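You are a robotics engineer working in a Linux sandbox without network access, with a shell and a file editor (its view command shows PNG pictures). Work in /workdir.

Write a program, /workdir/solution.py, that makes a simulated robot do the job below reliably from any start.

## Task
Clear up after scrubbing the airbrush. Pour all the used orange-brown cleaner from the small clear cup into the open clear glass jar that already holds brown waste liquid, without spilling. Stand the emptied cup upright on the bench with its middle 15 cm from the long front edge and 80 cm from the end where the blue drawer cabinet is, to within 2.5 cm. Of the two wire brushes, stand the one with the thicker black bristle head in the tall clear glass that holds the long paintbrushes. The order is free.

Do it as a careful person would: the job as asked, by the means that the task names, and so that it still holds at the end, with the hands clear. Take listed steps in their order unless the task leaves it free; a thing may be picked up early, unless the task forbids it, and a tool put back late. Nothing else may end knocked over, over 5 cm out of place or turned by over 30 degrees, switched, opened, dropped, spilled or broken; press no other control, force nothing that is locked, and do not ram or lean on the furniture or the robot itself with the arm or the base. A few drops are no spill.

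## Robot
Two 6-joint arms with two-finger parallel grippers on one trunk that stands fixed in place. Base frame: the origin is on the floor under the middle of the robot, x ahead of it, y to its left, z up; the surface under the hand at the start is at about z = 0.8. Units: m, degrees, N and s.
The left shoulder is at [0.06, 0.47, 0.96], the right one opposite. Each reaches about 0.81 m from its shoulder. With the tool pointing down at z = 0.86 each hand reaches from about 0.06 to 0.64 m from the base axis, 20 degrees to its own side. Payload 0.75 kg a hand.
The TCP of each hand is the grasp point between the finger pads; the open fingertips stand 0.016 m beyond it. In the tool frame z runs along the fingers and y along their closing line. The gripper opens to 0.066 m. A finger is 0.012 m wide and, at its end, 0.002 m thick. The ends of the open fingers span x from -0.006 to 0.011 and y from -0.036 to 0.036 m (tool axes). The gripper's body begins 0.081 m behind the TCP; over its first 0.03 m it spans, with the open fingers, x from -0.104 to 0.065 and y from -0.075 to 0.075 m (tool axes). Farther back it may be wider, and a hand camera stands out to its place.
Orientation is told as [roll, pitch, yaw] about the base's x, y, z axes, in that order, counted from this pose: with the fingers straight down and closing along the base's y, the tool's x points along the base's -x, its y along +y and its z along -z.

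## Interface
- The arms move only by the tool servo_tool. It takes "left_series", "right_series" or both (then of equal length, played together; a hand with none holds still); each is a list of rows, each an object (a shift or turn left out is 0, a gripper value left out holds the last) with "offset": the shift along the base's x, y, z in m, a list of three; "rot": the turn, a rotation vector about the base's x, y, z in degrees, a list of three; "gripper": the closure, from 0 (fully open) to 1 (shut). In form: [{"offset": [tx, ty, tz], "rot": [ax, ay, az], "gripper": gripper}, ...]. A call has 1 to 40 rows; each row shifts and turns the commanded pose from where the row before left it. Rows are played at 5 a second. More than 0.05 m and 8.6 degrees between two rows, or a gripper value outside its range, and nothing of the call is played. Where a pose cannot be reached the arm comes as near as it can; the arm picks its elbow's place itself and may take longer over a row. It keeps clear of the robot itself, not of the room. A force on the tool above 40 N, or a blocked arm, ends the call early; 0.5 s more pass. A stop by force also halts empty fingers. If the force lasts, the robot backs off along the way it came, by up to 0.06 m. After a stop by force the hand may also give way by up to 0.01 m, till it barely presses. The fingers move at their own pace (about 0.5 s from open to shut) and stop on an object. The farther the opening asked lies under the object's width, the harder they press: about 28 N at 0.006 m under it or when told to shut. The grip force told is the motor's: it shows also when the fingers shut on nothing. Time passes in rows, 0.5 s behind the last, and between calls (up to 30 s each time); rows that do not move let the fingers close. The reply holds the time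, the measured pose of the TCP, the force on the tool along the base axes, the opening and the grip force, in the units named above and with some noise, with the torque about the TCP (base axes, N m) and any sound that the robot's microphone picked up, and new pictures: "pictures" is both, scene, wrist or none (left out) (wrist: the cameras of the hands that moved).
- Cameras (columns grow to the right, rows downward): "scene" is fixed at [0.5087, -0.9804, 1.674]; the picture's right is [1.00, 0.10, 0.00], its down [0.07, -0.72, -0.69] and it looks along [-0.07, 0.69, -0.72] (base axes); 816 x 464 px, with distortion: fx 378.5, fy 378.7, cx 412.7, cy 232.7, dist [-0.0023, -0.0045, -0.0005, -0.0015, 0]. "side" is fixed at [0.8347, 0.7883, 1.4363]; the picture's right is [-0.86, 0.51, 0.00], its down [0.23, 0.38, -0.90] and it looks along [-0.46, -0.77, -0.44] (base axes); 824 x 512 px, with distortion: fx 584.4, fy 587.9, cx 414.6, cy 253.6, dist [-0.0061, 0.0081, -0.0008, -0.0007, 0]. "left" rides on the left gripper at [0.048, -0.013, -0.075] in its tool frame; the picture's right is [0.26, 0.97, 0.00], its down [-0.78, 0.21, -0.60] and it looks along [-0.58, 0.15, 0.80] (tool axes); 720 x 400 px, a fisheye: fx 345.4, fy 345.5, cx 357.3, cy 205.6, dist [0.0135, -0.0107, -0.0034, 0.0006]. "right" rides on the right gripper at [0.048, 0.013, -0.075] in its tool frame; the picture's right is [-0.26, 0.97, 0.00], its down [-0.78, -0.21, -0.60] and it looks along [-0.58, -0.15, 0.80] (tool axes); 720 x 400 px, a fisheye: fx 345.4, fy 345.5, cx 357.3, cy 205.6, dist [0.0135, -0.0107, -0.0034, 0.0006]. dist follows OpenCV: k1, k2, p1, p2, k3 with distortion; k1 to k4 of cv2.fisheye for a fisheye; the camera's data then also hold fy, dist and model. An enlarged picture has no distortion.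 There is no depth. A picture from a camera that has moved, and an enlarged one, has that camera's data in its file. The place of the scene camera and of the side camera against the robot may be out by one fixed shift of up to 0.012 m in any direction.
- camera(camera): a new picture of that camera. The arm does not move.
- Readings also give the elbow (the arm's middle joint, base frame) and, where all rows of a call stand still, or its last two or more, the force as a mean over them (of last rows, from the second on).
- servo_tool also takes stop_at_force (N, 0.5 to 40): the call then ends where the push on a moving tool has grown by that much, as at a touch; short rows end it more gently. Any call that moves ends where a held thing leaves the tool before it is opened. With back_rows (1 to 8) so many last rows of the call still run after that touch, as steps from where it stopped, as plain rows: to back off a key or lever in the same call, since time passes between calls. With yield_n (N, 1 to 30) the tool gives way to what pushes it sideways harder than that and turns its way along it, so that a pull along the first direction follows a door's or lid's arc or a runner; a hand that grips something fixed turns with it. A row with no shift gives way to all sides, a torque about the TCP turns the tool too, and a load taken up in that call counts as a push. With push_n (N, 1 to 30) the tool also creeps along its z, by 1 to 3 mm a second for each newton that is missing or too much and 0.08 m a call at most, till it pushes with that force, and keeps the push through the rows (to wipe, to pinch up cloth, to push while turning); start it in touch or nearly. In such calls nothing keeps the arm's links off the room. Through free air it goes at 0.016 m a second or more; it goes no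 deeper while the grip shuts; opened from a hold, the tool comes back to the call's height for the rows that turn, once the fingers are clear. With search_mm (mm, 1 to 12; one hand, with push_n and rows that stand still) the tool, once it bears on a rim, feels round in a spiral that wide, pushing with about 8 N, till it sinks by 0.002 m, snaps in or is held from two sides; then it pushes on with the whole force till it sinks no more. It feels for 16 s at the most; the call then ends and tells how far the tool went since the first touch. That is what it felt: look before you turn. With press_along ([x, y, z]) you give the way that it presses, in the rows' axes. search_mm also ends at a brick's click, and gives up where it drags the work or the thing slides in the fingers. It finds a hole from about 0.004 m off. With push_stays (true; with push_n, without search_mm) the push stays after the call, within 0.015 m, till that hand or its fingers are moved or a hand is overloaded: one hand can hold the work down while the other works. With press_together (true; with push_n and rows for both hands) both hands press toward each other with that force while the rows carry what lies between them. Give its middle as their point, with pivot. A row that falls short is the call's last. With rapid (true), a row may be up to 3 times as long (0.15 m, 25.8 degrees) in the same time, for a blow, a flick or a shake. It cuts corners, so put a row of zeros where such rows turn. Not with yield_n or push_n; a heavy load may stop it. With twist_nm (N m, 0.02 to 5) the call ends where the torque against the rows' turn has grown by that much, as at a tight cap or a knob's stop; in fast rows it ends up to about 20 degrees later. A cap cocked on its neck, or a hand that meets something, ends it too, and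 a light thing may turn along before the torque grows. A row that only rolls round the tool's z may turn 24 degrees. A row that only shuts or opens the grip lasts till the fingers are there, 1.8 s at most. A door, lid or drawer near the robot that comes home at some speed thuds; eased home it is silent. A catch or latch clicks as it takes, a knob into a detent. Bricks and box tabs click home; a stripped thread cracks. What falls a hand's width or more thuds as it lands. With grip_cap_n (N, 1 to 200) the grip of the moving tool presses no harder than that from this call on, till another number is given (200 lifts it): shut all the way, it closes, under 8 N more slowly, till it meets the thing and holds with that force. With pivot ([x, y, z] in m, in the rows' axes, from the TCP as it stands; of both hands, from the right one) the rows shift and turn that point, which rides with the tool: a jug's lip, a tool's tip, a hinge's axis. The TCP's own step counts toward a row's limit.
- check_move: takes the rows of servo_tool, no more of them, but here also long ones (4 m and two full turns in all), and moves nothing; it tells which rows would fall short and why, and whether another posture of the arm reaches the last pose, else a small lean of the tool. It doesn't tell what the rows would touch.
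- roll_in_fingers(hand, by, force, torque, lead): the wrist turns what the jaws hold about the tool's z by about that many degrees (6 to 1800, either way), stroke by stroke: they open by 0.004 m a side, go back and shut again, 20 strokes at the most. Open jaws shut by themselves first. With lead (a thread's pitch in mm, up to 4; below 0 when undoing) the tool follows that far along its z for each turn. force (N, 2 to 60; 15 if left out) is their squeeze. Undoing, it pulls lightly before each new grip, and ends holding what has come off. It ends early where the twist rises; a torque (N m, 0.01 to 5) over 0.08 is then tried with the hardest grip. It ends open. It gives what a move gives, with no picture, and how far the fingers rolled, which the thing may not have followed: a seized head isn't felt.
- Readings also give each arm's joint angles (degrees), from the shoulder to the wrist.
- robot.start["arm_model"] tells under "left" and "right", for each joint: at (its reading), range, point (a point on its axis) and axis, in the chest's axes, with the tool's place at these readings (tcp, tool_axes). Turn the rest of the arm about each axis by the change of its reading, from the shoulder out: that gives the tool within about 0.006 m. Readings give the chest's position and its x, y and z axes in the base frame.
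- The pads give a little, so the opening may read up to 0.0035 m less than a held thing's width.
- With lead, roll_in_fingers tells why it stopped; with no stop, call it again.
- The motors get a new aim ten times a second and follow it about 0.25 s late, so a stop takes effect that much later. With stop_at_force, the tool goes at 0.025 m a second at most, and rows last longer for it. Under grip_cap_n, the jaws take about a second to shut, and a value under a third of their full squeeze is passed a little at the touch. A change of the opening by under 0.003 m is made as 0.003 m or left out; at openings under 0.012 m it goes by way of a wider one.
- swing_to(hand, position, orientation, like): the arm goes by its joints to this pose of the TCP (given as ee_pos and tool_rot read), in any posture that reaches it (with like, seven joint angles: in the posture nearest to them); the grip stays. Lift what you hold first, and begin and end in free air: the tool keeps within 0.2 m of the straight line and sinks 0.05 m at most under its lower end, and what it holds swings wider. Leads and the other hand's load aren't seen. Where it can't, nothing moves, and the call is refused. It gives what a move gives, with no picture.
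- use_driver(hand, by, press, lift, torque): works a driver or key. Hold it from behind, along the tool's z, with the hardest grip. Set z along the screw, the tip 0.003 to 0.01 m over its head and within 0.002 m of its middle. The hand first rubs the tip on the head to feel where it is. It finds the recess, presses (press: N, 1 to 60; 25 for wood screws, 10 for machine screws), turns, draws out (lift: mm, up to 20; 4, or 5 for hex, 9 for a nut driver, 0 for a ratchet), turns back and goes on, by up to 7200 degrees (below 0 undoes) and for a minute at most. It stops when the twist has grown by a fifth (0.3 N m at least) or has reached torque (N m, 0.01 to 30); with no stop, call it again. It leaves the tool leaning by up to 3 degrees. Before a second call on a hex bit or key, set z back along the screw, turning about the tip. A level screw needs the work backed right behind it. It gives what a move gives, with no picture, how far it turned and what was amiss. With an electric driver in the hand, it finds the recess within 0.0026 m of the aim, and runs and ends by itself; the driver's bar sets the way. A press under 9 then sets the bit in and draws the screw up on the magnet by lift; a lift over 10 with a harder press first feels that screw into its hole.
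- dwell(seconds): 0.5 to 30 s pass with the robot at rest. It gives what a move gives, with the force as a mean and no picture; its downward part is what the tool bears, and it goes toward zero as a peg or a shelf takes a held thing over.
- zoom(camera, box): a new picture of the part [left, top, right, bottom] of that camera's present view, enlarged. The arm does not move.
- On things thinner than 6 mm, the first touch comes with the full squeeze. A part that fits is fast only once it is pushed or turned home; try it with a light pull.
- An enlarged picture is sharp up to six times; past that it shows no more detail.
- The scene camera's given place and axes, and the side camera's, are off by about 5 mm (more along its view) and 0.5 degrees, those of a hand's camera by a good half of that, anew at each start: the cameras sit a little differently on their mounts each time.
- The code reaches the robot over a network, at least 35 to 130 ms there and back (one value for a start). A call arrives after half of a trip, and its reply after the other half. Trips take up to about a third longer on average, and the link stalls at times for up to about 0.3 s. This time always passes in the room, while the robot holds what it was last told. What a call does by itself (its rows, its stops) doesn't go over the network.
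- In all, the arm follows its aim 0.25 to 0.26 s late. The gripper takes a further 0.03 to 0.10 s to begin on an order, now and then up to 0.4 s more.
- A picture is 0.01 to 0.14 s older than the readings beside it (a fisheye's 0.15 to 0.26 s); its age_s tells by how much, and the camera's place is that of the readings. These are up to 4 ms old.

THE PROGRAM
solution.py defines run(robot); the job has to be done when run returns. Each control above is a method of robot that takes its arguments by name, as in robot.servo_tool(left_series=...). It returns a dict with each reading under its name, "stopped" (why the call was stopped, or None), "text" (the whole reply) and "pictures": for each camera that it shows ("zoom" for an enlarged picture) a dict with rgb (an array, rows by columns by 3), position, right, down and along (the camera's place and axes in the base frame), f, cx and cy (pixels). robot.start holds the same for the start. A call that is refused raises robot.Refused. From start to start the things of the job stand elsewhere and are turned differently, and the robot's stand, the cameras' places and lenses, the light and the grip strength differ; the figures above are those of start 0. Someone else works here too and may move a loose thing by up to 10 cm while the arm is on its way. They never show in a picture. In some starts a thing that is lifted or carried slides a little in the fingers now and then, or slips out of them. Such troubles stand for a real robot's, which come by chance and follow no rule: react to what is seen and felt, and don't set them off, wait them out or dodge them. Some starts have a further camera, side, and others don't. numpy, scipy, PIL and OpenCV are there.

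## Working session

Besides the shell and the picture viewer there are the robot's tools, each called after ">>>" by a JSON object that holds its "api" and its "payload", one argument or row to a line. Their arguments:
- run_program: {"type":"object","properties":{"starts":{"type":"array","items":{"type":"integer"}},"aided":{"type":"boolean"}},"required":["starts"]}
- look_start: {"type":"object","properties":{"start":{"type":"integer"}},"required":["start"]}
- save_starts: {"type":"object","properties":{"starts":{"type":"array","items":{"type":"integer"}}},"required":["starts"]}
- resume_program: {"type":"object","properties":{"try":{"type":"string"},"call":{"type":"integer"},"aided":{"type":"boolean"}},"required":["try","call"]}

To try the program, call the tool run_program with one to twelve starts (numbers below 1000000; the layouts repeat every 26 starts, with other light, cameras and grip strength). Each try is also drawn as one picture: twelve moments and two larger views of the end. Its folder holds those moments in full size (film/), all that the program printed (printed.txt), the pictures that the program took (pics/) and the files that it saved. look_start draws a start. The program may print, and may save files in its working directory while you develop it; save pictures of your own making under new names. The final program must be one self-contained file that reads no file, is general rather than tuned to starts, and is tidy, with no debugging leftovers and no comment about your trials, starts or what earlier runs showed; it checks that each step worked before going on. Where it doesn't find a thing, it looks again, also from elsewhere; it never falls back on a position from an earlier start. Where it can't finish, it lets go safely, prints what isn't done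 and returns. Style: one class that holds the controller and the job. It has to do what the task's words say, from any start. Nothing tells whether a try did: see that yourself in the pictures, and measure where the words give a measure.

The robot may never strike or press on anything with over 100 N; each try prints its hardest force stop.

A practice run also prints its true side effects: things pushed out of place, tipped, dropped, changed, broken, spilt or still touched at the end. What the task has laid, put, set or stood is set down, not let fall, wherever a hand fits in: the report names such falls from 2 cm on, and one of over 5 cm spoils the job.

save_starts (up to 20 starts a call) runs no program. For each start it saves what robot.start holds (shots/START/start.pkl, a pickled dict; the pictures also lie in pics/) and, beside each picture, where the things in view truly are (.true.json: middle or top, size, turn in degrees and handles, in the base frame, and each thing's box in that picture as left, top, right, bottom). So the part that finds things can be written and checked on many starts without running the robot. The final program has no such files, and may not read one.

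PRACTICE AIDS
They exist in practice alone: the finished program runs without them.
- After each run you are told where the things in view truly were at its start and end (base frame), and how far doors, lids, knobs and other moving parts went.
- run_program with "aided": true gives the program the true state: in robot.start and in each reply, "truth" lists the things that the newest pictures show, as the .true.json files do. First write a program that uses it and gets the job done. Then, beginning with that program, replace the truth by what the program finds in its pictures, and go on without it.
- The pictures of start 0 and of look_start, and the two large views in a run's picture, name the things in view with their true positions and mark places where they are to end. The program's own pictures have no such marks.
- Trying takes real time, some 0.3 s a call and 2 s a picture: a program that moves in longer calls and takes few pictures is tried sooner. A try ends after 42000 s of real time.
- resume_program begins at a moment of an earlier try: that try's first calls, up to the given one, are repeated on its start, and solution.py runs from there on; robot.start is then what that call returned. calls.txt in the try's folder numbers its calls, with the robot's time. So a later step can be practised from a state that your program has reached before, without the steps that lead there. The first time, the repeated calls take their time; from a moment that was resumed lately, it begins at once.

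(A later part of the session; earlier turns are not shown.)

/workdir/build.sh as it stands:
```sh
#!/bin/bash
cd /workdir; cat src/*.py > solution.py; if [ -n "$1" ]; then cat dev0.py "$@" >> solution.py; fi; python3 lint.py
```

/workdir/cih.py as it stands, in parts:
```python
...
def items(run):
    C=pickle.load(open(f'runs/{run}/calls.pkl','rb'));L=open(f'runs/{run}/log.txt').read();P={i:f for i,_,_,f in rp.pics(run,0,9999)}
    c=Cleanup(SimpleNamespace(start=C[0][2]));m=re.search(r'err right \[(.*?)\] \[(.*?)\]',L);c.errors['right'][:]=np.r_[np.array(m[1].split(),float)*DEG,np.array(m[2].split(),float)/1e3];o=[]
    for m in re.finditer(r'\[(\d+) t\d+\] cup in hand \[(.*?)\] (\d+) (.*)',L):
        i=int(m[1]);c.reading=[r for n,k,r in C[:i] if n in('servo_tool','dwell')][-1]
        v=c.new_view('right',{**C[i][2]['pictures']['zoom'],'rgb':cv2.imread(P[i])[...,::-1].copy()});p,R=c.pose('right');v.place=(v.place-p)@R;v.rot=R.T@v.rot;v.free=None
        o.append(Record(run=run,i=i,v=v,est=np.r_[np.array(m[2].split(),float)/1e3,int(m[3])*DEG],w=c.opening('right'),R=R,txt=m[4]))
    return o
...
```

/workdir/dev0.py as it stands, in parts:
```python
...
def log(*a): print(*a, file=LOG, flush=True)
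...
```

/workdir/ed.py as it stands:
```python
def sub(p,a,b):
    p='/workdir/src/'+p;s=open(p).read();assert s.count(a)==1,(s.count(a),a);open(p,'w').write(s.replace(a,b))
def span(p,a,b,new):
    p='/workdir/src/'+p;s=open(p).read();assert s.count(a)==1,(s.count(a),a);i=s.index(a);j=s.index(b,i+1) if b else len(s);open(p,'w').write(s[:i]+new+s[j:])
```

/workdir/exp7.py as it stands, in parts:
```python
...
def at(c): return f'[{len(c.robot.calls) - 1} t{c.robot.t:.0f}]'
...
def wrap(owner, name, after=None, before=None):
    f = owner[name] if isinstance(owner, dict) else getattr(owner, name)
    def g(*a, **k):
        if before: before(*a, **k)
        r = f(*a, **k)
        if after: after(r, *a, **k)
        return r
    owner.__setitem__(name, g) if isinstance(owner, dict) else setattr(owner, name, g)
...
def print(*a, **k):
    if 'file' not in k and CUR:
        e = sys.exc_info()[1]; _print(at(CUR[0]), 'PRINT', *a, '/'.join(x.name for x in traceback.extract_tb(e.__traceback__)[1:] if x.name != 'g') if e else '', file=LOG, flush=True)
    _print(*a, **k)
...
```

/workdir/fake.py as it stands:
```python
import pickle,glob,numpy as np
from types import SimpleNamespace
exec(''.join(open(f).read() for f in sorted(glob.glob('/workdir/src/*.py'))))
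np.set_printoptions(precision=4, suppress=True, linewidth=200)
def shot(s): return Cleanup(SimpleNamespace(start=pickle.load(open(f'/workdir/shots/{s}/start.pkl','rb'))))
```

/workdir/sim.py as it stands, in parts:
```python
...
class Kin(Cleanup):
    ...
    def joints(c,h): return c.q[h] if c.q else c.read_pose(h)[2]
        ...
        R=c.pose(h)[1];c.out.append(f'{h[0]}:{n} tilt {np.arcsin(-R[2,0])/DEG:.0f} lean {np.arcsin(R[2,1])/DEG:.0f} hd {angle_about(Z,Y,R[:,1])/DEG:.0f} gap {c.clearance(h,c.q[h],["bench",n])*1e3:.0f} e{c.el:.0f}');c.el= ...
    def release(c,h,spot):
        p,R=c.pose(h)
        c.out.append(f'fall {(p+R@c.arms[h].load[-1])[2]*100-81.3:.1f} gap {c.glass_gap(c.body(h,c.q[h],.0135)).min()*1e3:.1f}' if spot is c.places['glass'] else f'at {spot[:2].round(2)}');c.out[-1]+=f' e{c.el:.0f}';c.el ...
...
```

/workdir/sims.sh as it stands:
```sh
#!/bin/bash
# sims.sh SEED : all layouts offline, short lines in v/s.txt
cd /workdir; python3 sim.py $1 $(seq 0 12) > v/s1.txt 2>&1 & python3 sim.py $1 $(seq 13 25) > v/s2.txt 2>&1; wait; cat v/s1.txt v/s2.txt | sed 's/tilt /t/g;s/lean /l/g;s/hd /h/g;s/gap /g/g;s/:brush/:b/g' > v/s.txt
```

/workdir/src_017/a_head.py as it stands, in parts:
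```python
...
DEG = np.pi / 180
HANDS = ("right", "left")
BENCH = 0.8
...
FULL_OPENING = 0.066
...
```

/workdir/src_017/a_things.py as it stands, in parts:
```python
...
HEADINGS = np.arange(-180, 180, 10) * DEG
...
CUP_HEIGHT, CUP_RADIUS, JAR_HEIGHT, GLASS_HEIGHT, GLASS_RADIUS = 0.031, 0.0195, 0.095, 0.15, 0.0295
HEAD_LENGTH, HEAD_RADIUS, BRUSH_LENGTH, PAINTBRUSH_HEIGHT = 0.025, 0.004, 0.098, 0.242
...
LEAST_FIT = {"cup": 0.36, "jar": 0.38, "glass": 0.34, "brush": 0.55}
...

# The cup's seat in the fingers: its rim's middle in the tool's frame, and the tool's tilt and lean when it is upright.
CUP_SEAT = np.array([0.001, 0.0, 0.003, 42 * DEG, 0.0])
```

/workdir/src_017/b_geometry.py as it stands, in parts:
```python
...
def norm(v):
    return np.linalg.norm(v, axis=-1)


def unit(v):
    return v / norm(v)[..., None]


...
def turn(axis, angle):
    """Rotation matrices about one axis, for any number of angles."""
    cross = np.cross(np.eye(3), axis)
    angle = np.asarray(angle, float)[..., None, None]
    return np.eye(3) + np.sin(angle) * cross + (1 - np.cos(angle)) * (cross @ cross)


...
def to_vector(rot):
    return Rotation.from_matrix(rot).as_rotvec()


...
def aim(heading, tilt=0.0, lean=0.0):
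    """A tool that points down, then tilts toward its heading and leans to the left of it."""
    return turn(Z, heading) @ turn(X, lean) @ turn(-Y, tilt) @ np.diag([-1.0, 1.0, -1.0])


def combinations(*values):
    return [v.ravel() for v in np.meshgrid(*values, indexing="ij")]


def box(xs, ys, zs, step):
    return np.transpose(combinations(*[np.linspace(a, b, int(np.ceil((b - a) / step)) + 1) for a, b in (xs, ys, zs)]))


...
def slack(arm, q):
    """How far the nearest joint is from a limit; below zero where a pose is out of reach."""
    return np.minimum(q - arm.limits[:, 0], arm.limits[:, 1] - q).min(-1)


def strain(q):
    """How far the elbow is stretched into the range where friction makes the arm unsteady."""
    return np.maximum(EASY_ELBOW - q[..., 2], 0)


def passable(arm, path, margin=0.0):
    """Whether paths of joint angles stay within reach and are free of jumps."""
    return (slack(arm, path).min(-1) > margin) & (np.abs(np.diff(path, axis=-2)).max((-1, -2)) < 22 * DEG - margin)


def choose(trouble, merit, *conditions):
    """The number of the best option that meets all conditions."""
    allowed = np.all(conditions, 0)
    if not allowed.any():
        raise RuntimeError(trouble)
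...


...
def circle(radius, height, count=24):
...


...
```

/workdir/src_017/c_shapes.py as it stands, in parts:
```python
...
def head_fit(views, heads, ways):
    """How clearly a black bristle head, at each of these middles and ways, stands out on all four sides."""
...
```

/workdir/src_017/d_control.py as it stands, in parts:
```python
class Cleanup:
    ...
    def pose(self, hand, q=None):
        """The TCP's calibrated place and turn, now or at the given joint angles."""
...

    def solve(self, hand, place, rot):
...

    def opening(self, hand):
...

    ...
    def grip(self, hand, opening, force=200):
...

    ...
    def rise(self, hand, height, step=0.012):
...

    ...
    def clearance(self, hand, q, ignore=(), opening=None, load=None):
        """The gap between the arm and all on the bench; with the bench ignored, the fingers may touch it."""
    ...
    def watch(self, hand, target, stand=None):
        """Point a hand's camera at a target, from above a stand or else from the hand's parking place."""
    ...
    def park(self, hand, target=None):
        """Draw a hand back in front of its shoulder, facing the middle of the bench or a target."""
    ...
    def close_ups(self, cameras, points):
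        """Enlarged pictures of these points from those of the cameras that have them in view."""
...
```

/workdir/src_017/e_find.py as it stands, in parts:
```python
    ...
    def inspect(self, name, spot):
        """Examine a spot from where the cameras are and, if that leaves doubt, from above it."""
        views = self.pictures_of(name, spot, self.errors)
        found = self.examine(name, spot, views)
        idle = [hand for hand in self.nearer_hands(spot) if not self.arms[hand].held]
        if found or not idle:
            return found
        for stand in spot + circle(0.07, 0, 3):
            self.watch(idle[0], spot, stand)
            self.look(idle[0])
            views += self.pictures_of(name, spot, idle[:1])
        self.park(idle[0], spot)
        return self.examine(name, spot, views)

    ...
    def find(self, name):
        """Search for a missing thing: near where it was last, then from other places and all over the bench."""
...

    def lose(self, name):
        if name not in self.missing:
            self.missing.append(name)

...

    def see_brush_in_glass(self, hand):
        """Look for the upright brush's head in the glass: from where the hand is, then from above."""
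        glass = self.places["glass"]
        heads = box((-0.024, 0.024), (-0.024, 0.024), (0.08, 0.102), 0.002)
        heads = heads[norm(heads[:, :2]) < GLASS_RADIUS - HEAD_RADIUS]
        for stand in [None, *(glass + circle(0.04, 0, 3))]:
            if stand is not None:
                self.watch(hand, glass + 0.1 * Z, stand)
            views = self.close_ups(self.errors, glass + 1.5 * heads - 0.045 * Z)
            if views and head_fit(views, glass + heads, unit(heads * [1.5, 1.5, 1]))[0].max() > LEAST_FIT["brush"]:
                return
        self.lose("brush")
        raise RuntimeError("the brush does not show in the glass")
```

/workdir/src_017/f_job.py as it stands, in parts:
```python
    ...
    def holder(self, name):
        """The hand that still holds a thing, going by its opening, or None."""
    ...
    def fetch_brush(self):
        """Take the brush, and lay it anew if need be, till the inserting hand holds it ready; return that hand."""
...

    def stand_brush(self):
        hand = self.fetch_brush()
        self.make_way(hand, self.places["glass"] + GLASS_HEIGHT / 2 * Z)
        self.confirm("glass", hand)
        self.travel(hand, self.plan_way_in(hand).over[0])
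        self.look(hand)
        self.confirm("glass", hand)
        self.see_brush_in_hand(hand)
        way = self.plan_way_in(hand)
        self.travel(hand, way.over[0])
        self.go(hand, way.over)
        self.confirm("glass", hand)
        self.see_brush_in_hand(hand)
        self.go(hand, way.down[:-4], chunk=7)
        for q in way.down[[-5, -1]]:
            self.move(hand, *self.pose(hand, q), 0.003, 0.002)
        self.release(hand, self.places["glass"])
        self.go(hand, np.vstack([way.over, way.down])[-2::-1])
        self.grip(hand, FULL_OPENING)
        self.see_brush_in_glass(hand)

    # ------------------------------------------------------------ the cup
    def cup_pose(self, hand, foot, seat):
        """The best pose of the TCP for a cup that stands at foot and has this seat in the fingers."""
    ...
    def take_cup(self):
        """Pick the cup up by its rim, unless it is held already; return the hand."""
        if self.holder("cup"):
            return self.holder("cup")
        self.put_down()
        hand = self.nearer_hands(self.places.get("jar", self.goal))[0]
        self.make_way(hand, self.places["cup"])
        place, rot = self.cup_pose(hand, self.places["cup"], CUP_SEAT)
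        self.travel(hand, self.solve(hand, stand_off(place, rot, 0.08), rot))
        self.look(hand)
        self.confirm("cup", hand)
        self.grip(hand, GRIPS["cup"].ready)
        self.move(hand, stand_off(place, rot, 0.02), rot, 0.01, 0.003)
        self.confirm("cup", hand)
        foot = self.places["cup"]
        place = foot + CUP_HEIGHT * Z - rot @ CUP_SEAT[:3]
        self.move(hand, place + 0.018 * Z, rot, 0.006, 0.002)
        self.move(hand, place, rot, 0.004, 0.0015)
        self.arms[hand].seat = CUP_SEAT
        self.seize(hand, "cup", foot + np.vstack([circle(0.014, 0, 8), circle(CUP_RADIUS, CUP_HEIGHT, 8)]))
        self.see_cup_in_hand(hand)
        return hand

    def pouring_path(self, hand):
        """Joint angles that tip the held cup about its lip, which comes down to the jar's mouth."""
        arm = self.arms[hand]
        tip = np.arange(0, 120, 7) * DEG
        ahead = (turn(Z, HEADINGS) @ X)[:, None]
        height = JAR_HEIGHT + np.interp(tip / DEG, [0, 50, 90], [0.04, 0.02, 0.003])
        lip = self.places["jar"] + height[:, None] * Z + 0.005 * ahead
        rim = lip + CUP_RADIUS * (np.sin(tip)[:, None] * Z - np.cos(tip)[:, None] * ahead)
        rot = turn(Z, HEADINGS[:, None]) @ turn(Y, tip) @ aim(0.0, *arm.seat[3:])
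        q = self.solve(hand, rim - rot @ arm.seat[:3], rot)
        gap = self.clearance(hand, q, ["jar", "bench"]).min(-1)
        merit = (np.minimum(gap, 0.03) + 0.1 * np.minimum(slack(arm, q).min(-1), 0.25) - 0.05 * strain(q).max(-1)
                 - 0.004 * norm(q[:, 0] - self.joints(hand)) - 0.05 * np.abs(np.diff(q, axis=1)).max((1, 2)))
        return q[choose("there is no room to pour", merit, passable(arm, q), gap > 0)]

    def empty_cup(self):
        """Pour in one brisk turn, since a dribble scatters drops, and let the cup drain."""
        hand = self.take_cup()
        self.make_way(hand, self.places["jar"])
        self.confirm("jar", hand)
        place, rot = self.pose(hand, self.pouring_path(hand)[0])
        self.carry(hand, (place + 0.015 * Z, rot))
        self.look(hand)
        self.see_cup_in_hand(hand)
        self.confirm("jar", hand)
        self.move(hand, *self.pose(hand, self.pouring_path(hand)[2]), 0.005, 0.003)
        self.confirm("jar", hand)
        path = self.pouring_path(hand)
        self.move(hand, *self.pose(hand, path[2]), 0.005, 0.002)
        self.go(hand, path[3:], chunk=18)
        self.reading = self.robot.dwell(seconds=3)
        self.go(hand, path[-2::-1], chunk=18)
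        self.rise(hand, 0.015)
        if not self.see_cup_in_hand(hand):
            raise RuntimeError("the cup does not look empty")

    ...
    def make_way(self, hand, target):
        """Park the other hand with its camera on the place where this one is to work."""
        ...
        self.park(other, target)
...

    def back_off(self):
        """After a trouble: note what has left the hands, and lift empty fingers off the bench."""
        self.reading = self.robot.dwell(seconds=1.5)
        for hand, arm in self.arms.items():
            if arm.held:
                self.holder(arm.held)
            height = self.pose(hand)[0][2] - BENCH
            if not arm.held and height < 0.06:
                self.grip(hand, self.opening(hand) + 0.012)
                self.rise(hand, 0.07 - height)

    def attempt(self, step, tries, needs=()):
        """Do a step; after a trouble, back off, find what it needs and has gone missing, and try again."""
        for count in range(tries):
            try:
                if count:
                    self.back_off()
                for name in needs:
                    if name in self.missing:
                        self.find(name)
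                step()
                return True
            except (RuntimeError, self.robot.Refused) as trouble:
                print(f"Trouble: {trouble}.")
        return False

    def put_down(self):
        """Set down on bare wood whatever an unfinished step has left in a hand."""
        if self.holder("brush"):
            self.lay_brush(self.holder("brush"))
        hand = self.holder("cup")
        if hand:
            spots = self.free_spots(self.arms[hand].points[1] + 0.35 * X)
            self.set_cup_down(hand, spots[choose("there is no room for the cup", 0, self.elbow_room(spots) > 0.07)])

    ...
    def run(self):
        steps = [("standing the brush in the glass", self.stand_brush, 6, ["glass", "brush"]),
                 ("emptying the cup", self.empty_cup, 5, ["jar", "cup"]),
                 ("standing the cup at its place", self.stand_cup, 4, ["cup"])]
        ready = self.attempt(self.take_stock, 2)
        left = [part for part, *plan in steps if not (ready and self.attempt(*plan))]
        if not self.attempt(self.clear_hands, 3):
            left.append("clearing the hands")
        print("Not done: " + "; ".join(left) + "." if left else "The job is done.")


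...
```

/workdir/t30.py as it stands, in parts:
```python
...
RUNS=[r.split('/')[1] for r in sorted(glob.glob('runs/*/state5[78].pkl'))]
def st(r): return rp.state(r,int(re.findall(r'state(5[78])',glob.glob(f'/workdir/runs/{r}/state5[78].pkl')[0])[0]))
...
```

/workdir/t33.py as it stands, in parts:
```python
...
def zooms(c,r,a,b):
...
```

View /workdir/runs/017_start46/film.png

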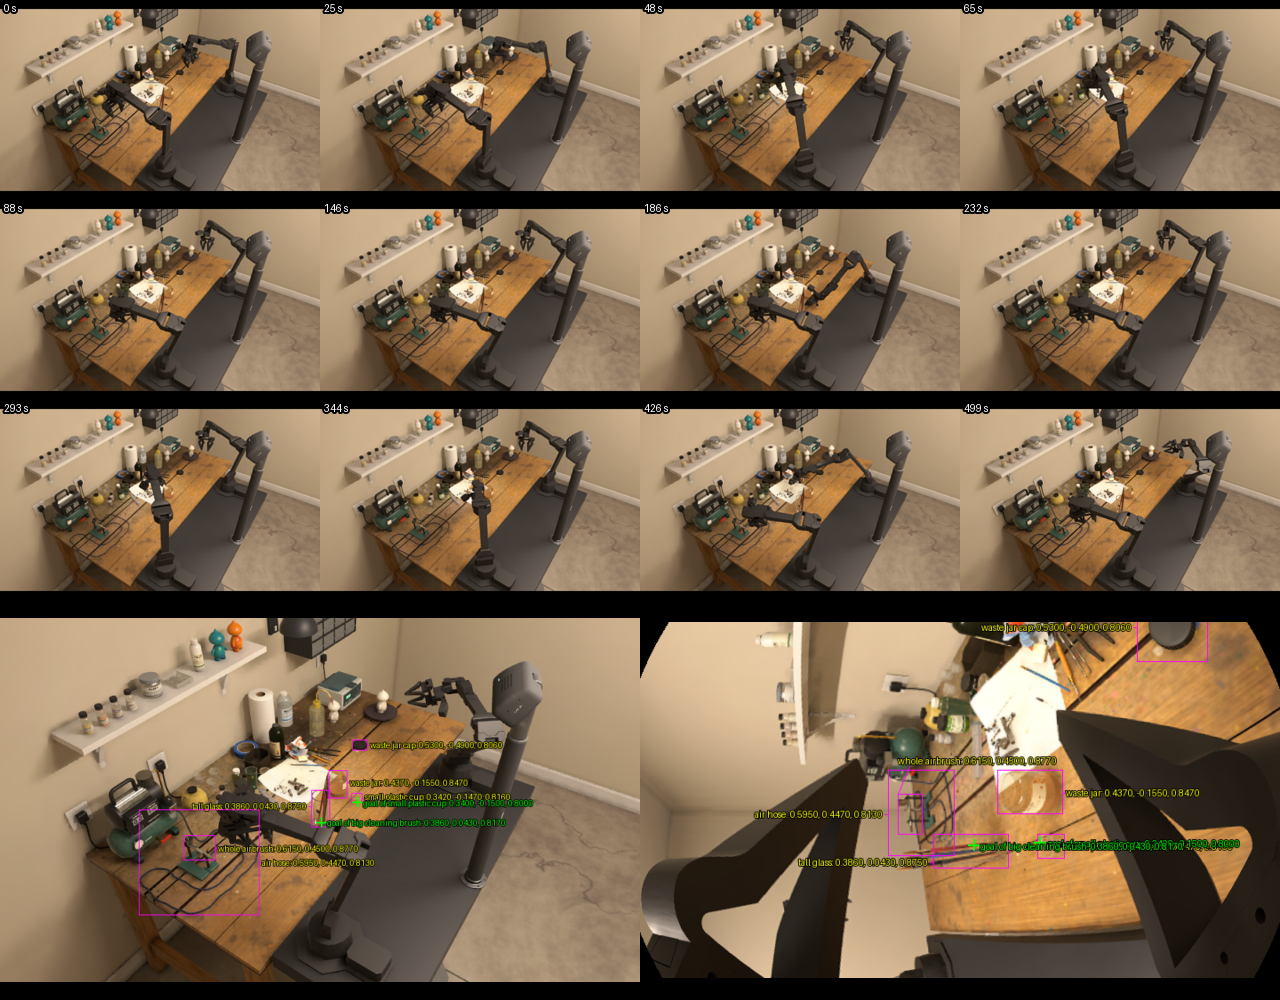

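```bash
cd /workdir && export OMP_NUM_THREADS=1; for k in 1 2 3; do timeout 280 ./sims.sh $k; cp v/s.txt v/s_$k.txt; echo seed $k; grep -E "FAIL|Error|fall ([6-9]|5\.[1-9])" v/s.txt | sed 's/ e[0-9]* / /g' | cut -c1-330; done
```

```text
seed 1
4 brush | l:b t0 l-0 h-59 g69 | at [0.38 0.03] | l:b t45 l0 h-20 g25 | fall 5.5 g4.9 | r:cup t42 l0 h30 g9 | at [ 0.34 -0.1 ] 474 6s
6 jar | r:b t-36 l0 h180 g29 | at [ 0.32 -0.12] | r:b t45 l-0 h100 g26 | fall 5.1 g4.4 | r:cup t42 l0 h30 g9 | at [ 0.39 -0.1 ] 473 5s
17 cup | r:b t-9 l0 h180 g70 | at [ 0.38 -0.06] | l:b t45 l0 h-20 g25 | fall 4.6 g4.2 | FAIL the hand finds no room at the cup empty_cup/take_cup/cup_pose/choose | FAIL the hand finds no room at the cup stand_cup/take_cup/cup_pose/choose 438 7s
18 brush | r:b t45 l-6 h97 g23 | at [0.38 0.09] | l:b t45 l-0 h-80 g25 | fall 5.2 g4.9 | r:cup t42 l0 h30 g9 | at [ 0.39 -0.1 ] 497 4s
24 jar | r:b t-27 l0 h180 g29 | at [ 0.38 -0.09] | r:b t45 l0 h140 g22 | fall 5.1 g4.4 | r:cup t42 l0 h30 g9 | at [ 0.39 -0.1 ] 478 4s
seed 2
3 cup | r:b t-27 l0 h180 g52 | at [0.38 0.03] | l:b t45 l-0 h-140 g26 | fall 4.6 g4.5 | FAIL the hand finds no room at the cup empty_cup/take_cup/cup_pose/choose | FAIL the hand finds no room at the cup stand_cup/take_cup/cup_pose/choose 336 4s
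4 jar | r:b t-18 l0 h180 g64 | at [0.29 0.  ] | l:b t45 l0 h-140 g26 | fall 5.6 g4.9 | r:cup t42 l0 h30 g9 | at [ 0.34 -0.1 ] 486 4s
16 cup | l:b t45 l0 h12 g10 | at [0.32 0.18] | l:b t45 l-0 h-140 g25 | fall 4.7 g4.4 | FAIL the hand finds no room at the cup empty_cup/take_cup/cup_pose/choose | FAIL the hand finds no room at the cup stand_cup/take_cup/cup_pose/choose 320 5s
18 jar | r:b t-27 l0 h180 g52 | at [ 0.38 -0.09] | l:b t45 l0 h-20 g26 | fall 5.2 g4.9 | r:cup t42 l0 h30 g9 | at [ 0.39 -0.1 ] 548 3s
24 jar | r:b t-27 l0 h180 g29 | at [ 0.38 -0.09] | r:b t45 l0 h140 g26 | fall 5.1 g4.4 | r:cup t42 l0 h30 g9 | at [ 0.39 -0.1 ] 490 4s
seed 3
1 cup | r:b t-27 l0 h180 g31 | at [ 0.38 -0.09] | l:b t45 l0 h-20 g26 | fall 4.7 g4.6 | FAIL the hand finds no room at the cup empty_cup/take_cup/cup_pose/choose | FAIL the hand finds no room at the cup stand_cup/take_cup/cup_pose/choose 389 5s
2 jar | r:b t-9 l-12 h168 g21 | at [ 0.32 -0.03] | r:b t45 l0 h120 g25 | fall 4.5 g4.0 | r:cup t42 l0 h30 g3 | FAIL there is no room to pour empty_cup/pouring_path/choose | at [ 0.39 -0.1 ] 460 4s
4 brush | r:b t0 l0 h24 g69 | at [ 0.35 -0.03] | l:b t45 l0 h0 g25 | fall 5.5 g4.9 | r:cup t42 l0 h30 g9 | at [ 0.34 -0.1 ] 510 4s
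14 cup | r:b t-27 l0 h180 g52 | at [ 0.38 -0.09] | l:b t45 l0 h-20 g25 | fall 4.5 g4.2 | FAIL the hand finds no room at the cup empty_cup/take_cup/cup_pose/choose | FAIL the hand finds no room at the cup stand_cup/take_cup/cup_pose/choose 406 5s
17 glass | r:b t-9 l0 h180 g48 | at [ 0.38 -0.06] | l:b t45 l0 h-20 g25 | fall 5.2 g4.3 | r:cup t42 l0 h30 g9 | at [ 0.39 -0.15] 574 4s
18 brush | l:b t45 l0 h-2 g26 | fall 5.2 g4.9 | r:cup t42 l0 h30 g9 | at [ 0.39 -0.1 ] 394 2s
```

```bash
cd /workdir && export OMP_NUM_THREADS=1; cat > t36.py <<'E'
from sim import *
c=Kin(2);h='right'
for k in HANDS: c.park(k)
sh=c.arms[h].points[1];print('cup r',norm((c.places['cup']-sh)[:2]))
for tilt in (42,48,54,60):
    seat=np.r_[CUP_SEAT[:3],tilt*DEG,0];rot=aim(35*DEG,tilt*DEG);R=np.arange(.6,.85,.005)
    foot=sh*[1,1,0]+BENCH*Z+R[:,None]*(turn(Z,35*DEG)@X);pl=foot+CUP_HEIGHT*Z-rot@seat[:3]
    q=np.stack([c.solve(h,pl+z*Z,rot) for z in(0,.03,.06)],1);ok=passable(c.arms[h],q)
    print(tilt,R[ok].max(),c.clearance(h,q[ok][-1,0],['bench','cup','jar'],.056))
c.take_cup()
for x in np.arange(.62,.22,-.03):
    o=''
    for y in np.arange(0,-.5,-.025):
        c.places['jar']=np.array([x,y,.8])
        try: c.pouring_path(h);o+='.'
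        except RuntimeError: o+='X'
    print(round(x,2),o)
E
python3 t36.py
```

```text
cup r 0.7099774785160442
42 0.7250000000000001 0.008860536791336943
48 0.7400000000000001 -0.0011982347615532019
54 0.7500000000000001 -0.01123292630921699Traceback (most recent call last):
  File "/workdir/t36.py", line 9, in <module>
    print(tilt,R[ok].max(),c.clearance(h,q[ok][-1,0],['bench','cup','jar'],.056))
               ~~~~~~~~~^^
    return umr_maximum(a, axis, None, out, keepdims, initial, where)
ValueError: zero-size array to reduction operation maximum which has no identity
```

```bash
cd /workdir && export OMP_NUM_THREADS=1; python3 - <<'E'
from ed import *
sub('f_job.py','''        place, rot = self.cup_pose(hand, self.places["cup"], CUP_SEAT)
''','''        reach = norm((self.places["cup"] - self.arms[hand].points[1])[:2])
        seat = np.r_[CUP_RIM, np.interp(reach, *CUP_SLANTS), 0.0]
        place, rot = self.cup_pose(hand, self.places["cup"], seat)
''')
sub('f_job.py','rot @ CUP_SEAT[:3]','rot @ CUP_RIM')
sub('f_job.py','self.arms[hand].seat = CUP_SEAT','self.arms[hand].seat = seat')
span('a_things.py',"# The cup's seat in the fingers",'','''# The cup's seat in the fingers is its rim's middle in the tool's frame, and the tool's tilt and lean
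# while it is upright. The tilt grows with the distance from the shoulder, to reach farther.
CUP_RIM = np.array([0.001, 0.0, 0.003])
CUP_SLANTS = [0.71, 0.725], [42 * DEG, 47 * DEG]


''')
E
sed -i 's/CUP_SEAT\[:3\]/CUP_RIM/;s/(42,48,54,60)/(42,47)/' t36.py; python3 t36.py
```

```text
cup r 0.7099774785160442
42 0.7250000000000001 0.008860536791336943
47 0.7400000000000001 0.0004795352445468304
0.62 XXXXXXXXXXXXXXXXXXXX
0.59 XXXXXXXXXXXXXXXXXXXX
0.56 XXXXXXXXXX..........
0.53 XXXXXXXX............
0.5 XXXXXX..............
0.47 XXXXX...............
0.44 XXX.................
0.41 XX..................
0.38 X...................
0.35 X...................
0.32 ....................
0.29 ....................
0.26 ....................
0.23 ....................
```

```bash
cd /workdir && export OMP_NUM_THREADS=1; python3 - <<'E'
from ed import *
span('f_job.py','    def pouring_path(','    def empty_cup','''    def pouring_path(self, hand):
        """Joint angles that tip the held cup about its lip, which comes down to the jar's mouth.

        The cup tips straight away from the hand, or a little askew where the jar is far off.
        """
        arm = self.arms[hand]
        heading, skew = (angle[:, None] for angle in combinations(HEADINGS, np.radians([-36, -18, 0, 18, 36])))
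        tip, ahead = np.arange(0, 120, 7) * DEG, turn(Z, heading) @ X
        height = JAR_HEIGHT + np.interp(tip / DEG, [0, 50, 90], [0.04, 0.02, 0.003])
        lip = self.places["jar"] + height[:, None] * Z + 0.005 * ahead
        rim = lip + CUP_RADIUS * (np.sin(tip)[:, None] * Z - np.cos(tip)[:, None] * ahead)
        rot = turn(Z, heading) @ turn(Y, tip) @ aim(skew, *arm.seat[3:])
        q = self.solve(hand, rim - rot @ arm.seat[:3], rot)
        fits, gap = passable(arm, q), np.full(len(q), -1.0)
        gap[fits] = [self.clearance(hand, path, ["jar", "bench"]).min() for path in q[fits]]
        merit = (np.minimum(gap, 0.03) + 0.1 * np.minimum(slack(arm, q).min(-1), 0.25) - 0.05 * strain(q).max(-1)
                 - 0.004 * norm(q[:, 0] - self.joints(hand)) - 0.05 * np.abs(np.diff(q, axis=1)).max((1, 2))
                 - 0.06 * np.abs(skew[:, 0]))
        return q[choose("there is no room to pour", merit, gap > 0)]

''')
s=open('sim.py').read()
s=s.replace("    def release(c,h,spot):","""    def pouring_path(c,h):
        q=super().pouring_path(h);R=c.pose(h,q)[1];t=f'skew {np.arccos(min(1,abs(R[0,:,1]@unit(to_vector(R[5]@R[0].T)))))/DEG:.0f} jargap {c.clearance(h,q,["bench","glass","brush"],load=np.zeros((0,3))).min()*1e3:.0f}'
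        if t!=c.out[-1]: c.out.append(t)
        return q
    def release(c,h,spot):""")
open('sim.py','w').write(s)
E
python3 t36.py | head -8; ./sims.sh 0; sed 's/^\([0-9]*\) .*r:cup/\1/' v/s.txt | cut -c1-150
```

```text
cup r 0.7099774785160442
42 0.7250000000000001 0.008860536791336943
47 0.7400000000000001 0.0004795352445468304
0.62 XXXXXXXXXXXXXXXXXXXX
0.59 XXXXXX..............
0.56 XXXX................
0.53 XXX.................
0.5 XXX.................
0 t42 l0 h30 g9 e60 | skew 0 jarg7 | at [ 0.39 -0.15] e57 456 5s
1 t42 l0 h30 g9 e47 | skew 0 jarg7 | at [ 0.39 -0.1 ] e46 571 6s
2 t42 l0 h30 g9 e47 | skew 0 jarg7 | at [ 0.39 -0.1 ] e41 513 5s
3 t42 l0 h30 g9 e47 | skew 0 jarg8 | at [ 0.39 -0.1 ] e45 524 5s
4 t42 l0 h30 g9 e51 | skew 0 jarg7 | at [ 0.34 -0.1 ] e66 501 5s
5 t42 l0 h30 g9 e47 | skew 0 jarg7 | at [ 0.39 -0.1 ] e45 634 6s
6 t42 l0 h30 g9 e47 | skew 0 jarg7 | at [ 0.39 -0.1 ] e45 472 4s
7 t42 l0 h30 g9 e47 | skew 0 jarg8 | at [ 0.39 -0.1 ] e45 519 6s
8 t42 l-0 h10 g9 e53 | skew 0 jarg8 | at [ 0.34 -0.15] e62 597 5s
9 t42 l0 h30 g9 e47 | skew 0 jarg8 | at [ 0.39 -0.1 ] e45 550 6s
10 t42 l0 h30 g9 e54 | skew 0 jarg7 | at [ 0.39 -0.15] e56 609 5s
11 t42 l-0 h10 g9 e72 | skew 0 jarg8 | at [ 0.34 -0.15] e59 582 6s
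12 t42 l0 h30 g9 e47 | skew 0 jarg7 | at [ 0.39 -0.1 ] e45 579 6s
MB 291.832
13 t42 l0 h30 g9 e67 | skew 0 jarg7 | at [ 0.34 -0.1 ] e65 561 7s
14 t42 l0 h30 g9 e47 | skew 0 jarg7 | at [ 0.39 -0.1 ] e45 567 6s
15 t42 l0 h30 g9 e67 | skew 0 jarg8 | at [ 0.34 -0.1 ] e66 540 6s
16 t42 l0 h30 g9 e67 | skew 0 jarg8 | at [ 0.34 -0.1 ] e66 494 6s
17 t42 l0 h30 g9 e60 | skew 0 jarg8 | at [ 0.39 -0.15] e59 597 6s
18 t42 l0 h30 g9 e47 | skew 0 jarg7 | at [ 0.39 -0.1 ] e45 548 4s
19 t42 l-0 h10 g9 e59 | skew 0 jarg8 | at [ 0.34 -0.15] e65 505 6s
20 t42 l-0 h10 g9 e57 | skew 0 jarg7 | at [ 0.34 -0.15] e67 569 5s
21 t42 l0 h30 g9 e47 | skew 0 jarg8 | at [ 0.39 -0.1 ] e46 566 6s
22 t42 l0 h30 g9 e47 | skew 0 jarg8 | at [ 0.39 -0.1 ] e46 554 5s
23 t42 l0 h30 g9 e47 | skew 0 jarg7 | at [ 0.39 -0.1 ] e45 592 7s
24 t42 l0 h30 g9 e47 | skew 0 jarg8 | at [ 0.39 -0.1 ] e46 484 4s
25 t42 l0 h30 g9 e47 | skew 0 jarg7 | at [ 0.39 -0.1 ] e46 542 5s
MB 289.872
```

```bash
cd /workdir && export OMP_NUM_THREADS=1; python3 - <<'E'
from ed import *
sub('e_find.py','''            return found
        for stand in spot + circle(0.07, 0, 3):
''','''            return found
        self.make_way(idle[0], spot)
        for stand in spot + circle(0.07, 0, 3):
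''')
sub('e_find.py','''    def lose(self, name):''','''    def review(self, name):
        """Make sure where a thing is that no hand holds; search for it if it has gone."""
        if name in self.places and name not in self.missing and not self.inspect(name, self.places[name]):
            self.lose(name)
        if name in self.missing:
            self.find(name)

    def lose(self, name):''')
span('e_find.py','    def see_brush_in_glass','','''    def see_brush_in_glass(self):
        """Tell whether the upright brush's head shows in the glass: from where the cameras are, or from above."""
        glass = self.places["glass"]
        hand = min(HANDS, key=lambda hand: norm(self.pose(hand)[0] - glass))
        heads = box((-0.024, 0.024), (-0.024, 0.024), (0.08, 0.102), 0.002)
        heads = heads[norm(heads[:, :2]) < GLASS_RADIUS - HEAD_RADIUS]
        for stand in [None, *(glass + circle(0.04, 0, 3)), *(glass - circle(0.12, 0, 3))]:
            if stand is not None:
                self.watch(hand, glass + 0.1 * Z, stand)
            views = self.close_ups(self.errors, glass + 1.5 * heads - 0.045 * Z)
            if views and head_fit(views, glass + heads, unit(heads * [1.5, 1.5, 1]))[0].max() > LEAST_FIT["brush"]:
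                return True
        return False
''')
sub('f_job.py','''    def stand_brush(self):
        hand = self.fetch_brush()
''','''    def insert_brush(self, hand):
        """Lower the held brush into the glass as far as the fingers fit, let it go and withdraw."""
''')
sub('f_job.py','''        self.release(hand, self.places["glass"])
''','''        self.release(hand, self.places["glass"])
        self.lose("brush")
''')
sub('f_job.py','''        self.see_brush_in_glass(hand)
''','''
    def stand_brush(self):
        if "brush" in self.missing and "brush" in self.places and norm(self.places["brush"] - self.places["glass"]) < 0.04:
            if self.see_brush_in_glass():
                return
        self.review("brush")
        self.insert_brush(self.fetch_brush())
        if not self.see_brush_in_glass():
            raise RuntimeError("the brush does not show in the glass")
''')
span('f_job.py','    def back_off(','    def put_down','''    def back_off(self):
        """After a trouble: note what has left the hands, and lift the fingers off the bench or out of the glass."""
        self.reading = self.robot.dwell(seconds=1.5)
        for hand, arm in self.arms.items():
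            if arm.held:
                self.holder(arm.held)
            height = self.pose(hand)[0][2] - BENCH
            if not arm.held and height < 0.06:
                self.grip(hand, self.opening(hand) + 0.012)
                self.rise(hand, 0.07 - height)
            elif arm.held != "cup" and self.clearance(hand, self.joints(hand), ["bench"]) < 0:
                self.rise(hand, 0.11)
            if not arm.held:
                self.grip(hand, FULL_OPENING)

    def attempt(self, step, tries, needs=()):
        """Do a step, once the things that it needs are where they should be; after a trouble, back off and try again."""
        for count in range(tries):
            try:
                if count:
                    self.back_off()
                for name in needs:
                    self.review(name)
                step()
                return True
            except (RuntimeError, self.robot.Refused) as trouble:
                print(f"Trouble: {trouble}.")
        return False

''')
sub('f_job.py','6, ["glass", "brush"]','6, ["glass", "jar"]')
E
./build.sh exp7.py
cat > t37.py <<'E'
from t33 import *
heads = box((-0.024, 0.024), (-0.024, 0.024), (0.08, 0.102), 0.002);heads = heads[norm(heads[:, :2]) < GLASS_RADIUS - HEAD_RADIUS]
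for r in RUNS[8:]:
    c=st(r);o=[]
    for m in re.finditer(r'\[(\d+) t\d+\] examine glass (\w+) .*-> \[ *(\d+)\. +(\d+)\.\] : (.*)',open(f'runs/{r}/log.txt').read()):
        i=int(m[1]);V=zooms(c,r,i-m[5].count('|'),i);g=np.array([int(m[3])/1e3,int(m[4])/1e3,.8])
        if len(o)<3:o.append(head_fit(V,g+heads,unit(heads*[1.5,1.5,1]))[0].max(1).round(2))
    print(r,*o,flush=True)
E
python3 t37.py
```

```text
014_start37 [0.24 0.35 0.16 0.27] [0.22 0.33 0.17] [0.23 0.36 0.14]
014_start53 [0.26 0.16 0.16 0.27] [0.31 0.15 0.16] [0.27 0.17 0.17]
014_start60 [0.27 0.14 0.1  0.16] [0.22 0.13 0.2 ] [0.27 0.13 0.22]
014_start68 [0.25 0.19 0.21 0.26] [0.24 0.11 0.2 ] [0.24 0.17 0.2 ]
015_start38 [0.21 0.26 0.22 0.3 ] [0.16 0.23 0.27] [0.21 0.25 0.16]
015_start40 [0.21 0.13 0.19 0.24] [0.15 0.18 0.23] [0.23 0.13 0.15]
015_start41 [0.28 0.2  0.21 0.22] [0.26 0.17 0.19] [0.29 0.13 0.22]
015_start44 [0.26 0.15 0.24 0.24] [0.25 0.14 0.21] [0.27 0.15 0.21]
015_start45 [0.22 0.2  0.25 0.29]
015_start46 [0.24 0.24 0.27 0.19] [0.23 0.2  0.23] [0.26 0.25 0.28]
015_start47 [0.26 0.12 0.23 0.26] [0.23 0.22 0.34] [0.26 0.11 0.19]
015_start50 [0.24 0.21 0.2  0.2 ] [0.24 0.21 0.18] [0.21 0.21 0.18]
```

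```bash
cd /workdir
cat > exp10.py <<'E'

NOSIDE = True
DONE = set()
def shift(c, n):
    if n in DONE or n not in c.places: return
    DONE.add(n); rng = np.random.default_rng(int(c.places[n][0] * 1e6))
    for _ in range(999):
        d = turn(Z, rng.uniform(0, 7)) @ X * rng.uniform(.04, .1); p = c.places[n] + d
        ok = {'cup': d[0] + d[1] < -.03, 'jar': .3 < p[0] < .52 and p[1] < -.12, 'glass': .3 < p[0] < .52 and p[1] > .02, 'brush': .36 < p[0] < .5}[n]
        if ok and all(norm(p - o) > .09 for k, o in c.places.items() if k != n):
            log(at(c), 'SHIFT', n, (d[:2] * 1e3).round()); c.places[n] = p; return
wrap(Cleanup, 'take_brush', None, lambda c, *a: shift(c, 'brush'))
wrap(Cleanup, 'insert_brush', None, lambda c, *a: shift(c, 'glass'))
wrap(Cleanup, 'take_cup', lambda r, c: shift(c, 'jar'), lambda c: shift(c, 'cup'))
E
./build.sh exp7.py exp10.py
```

```text
(no output)
```

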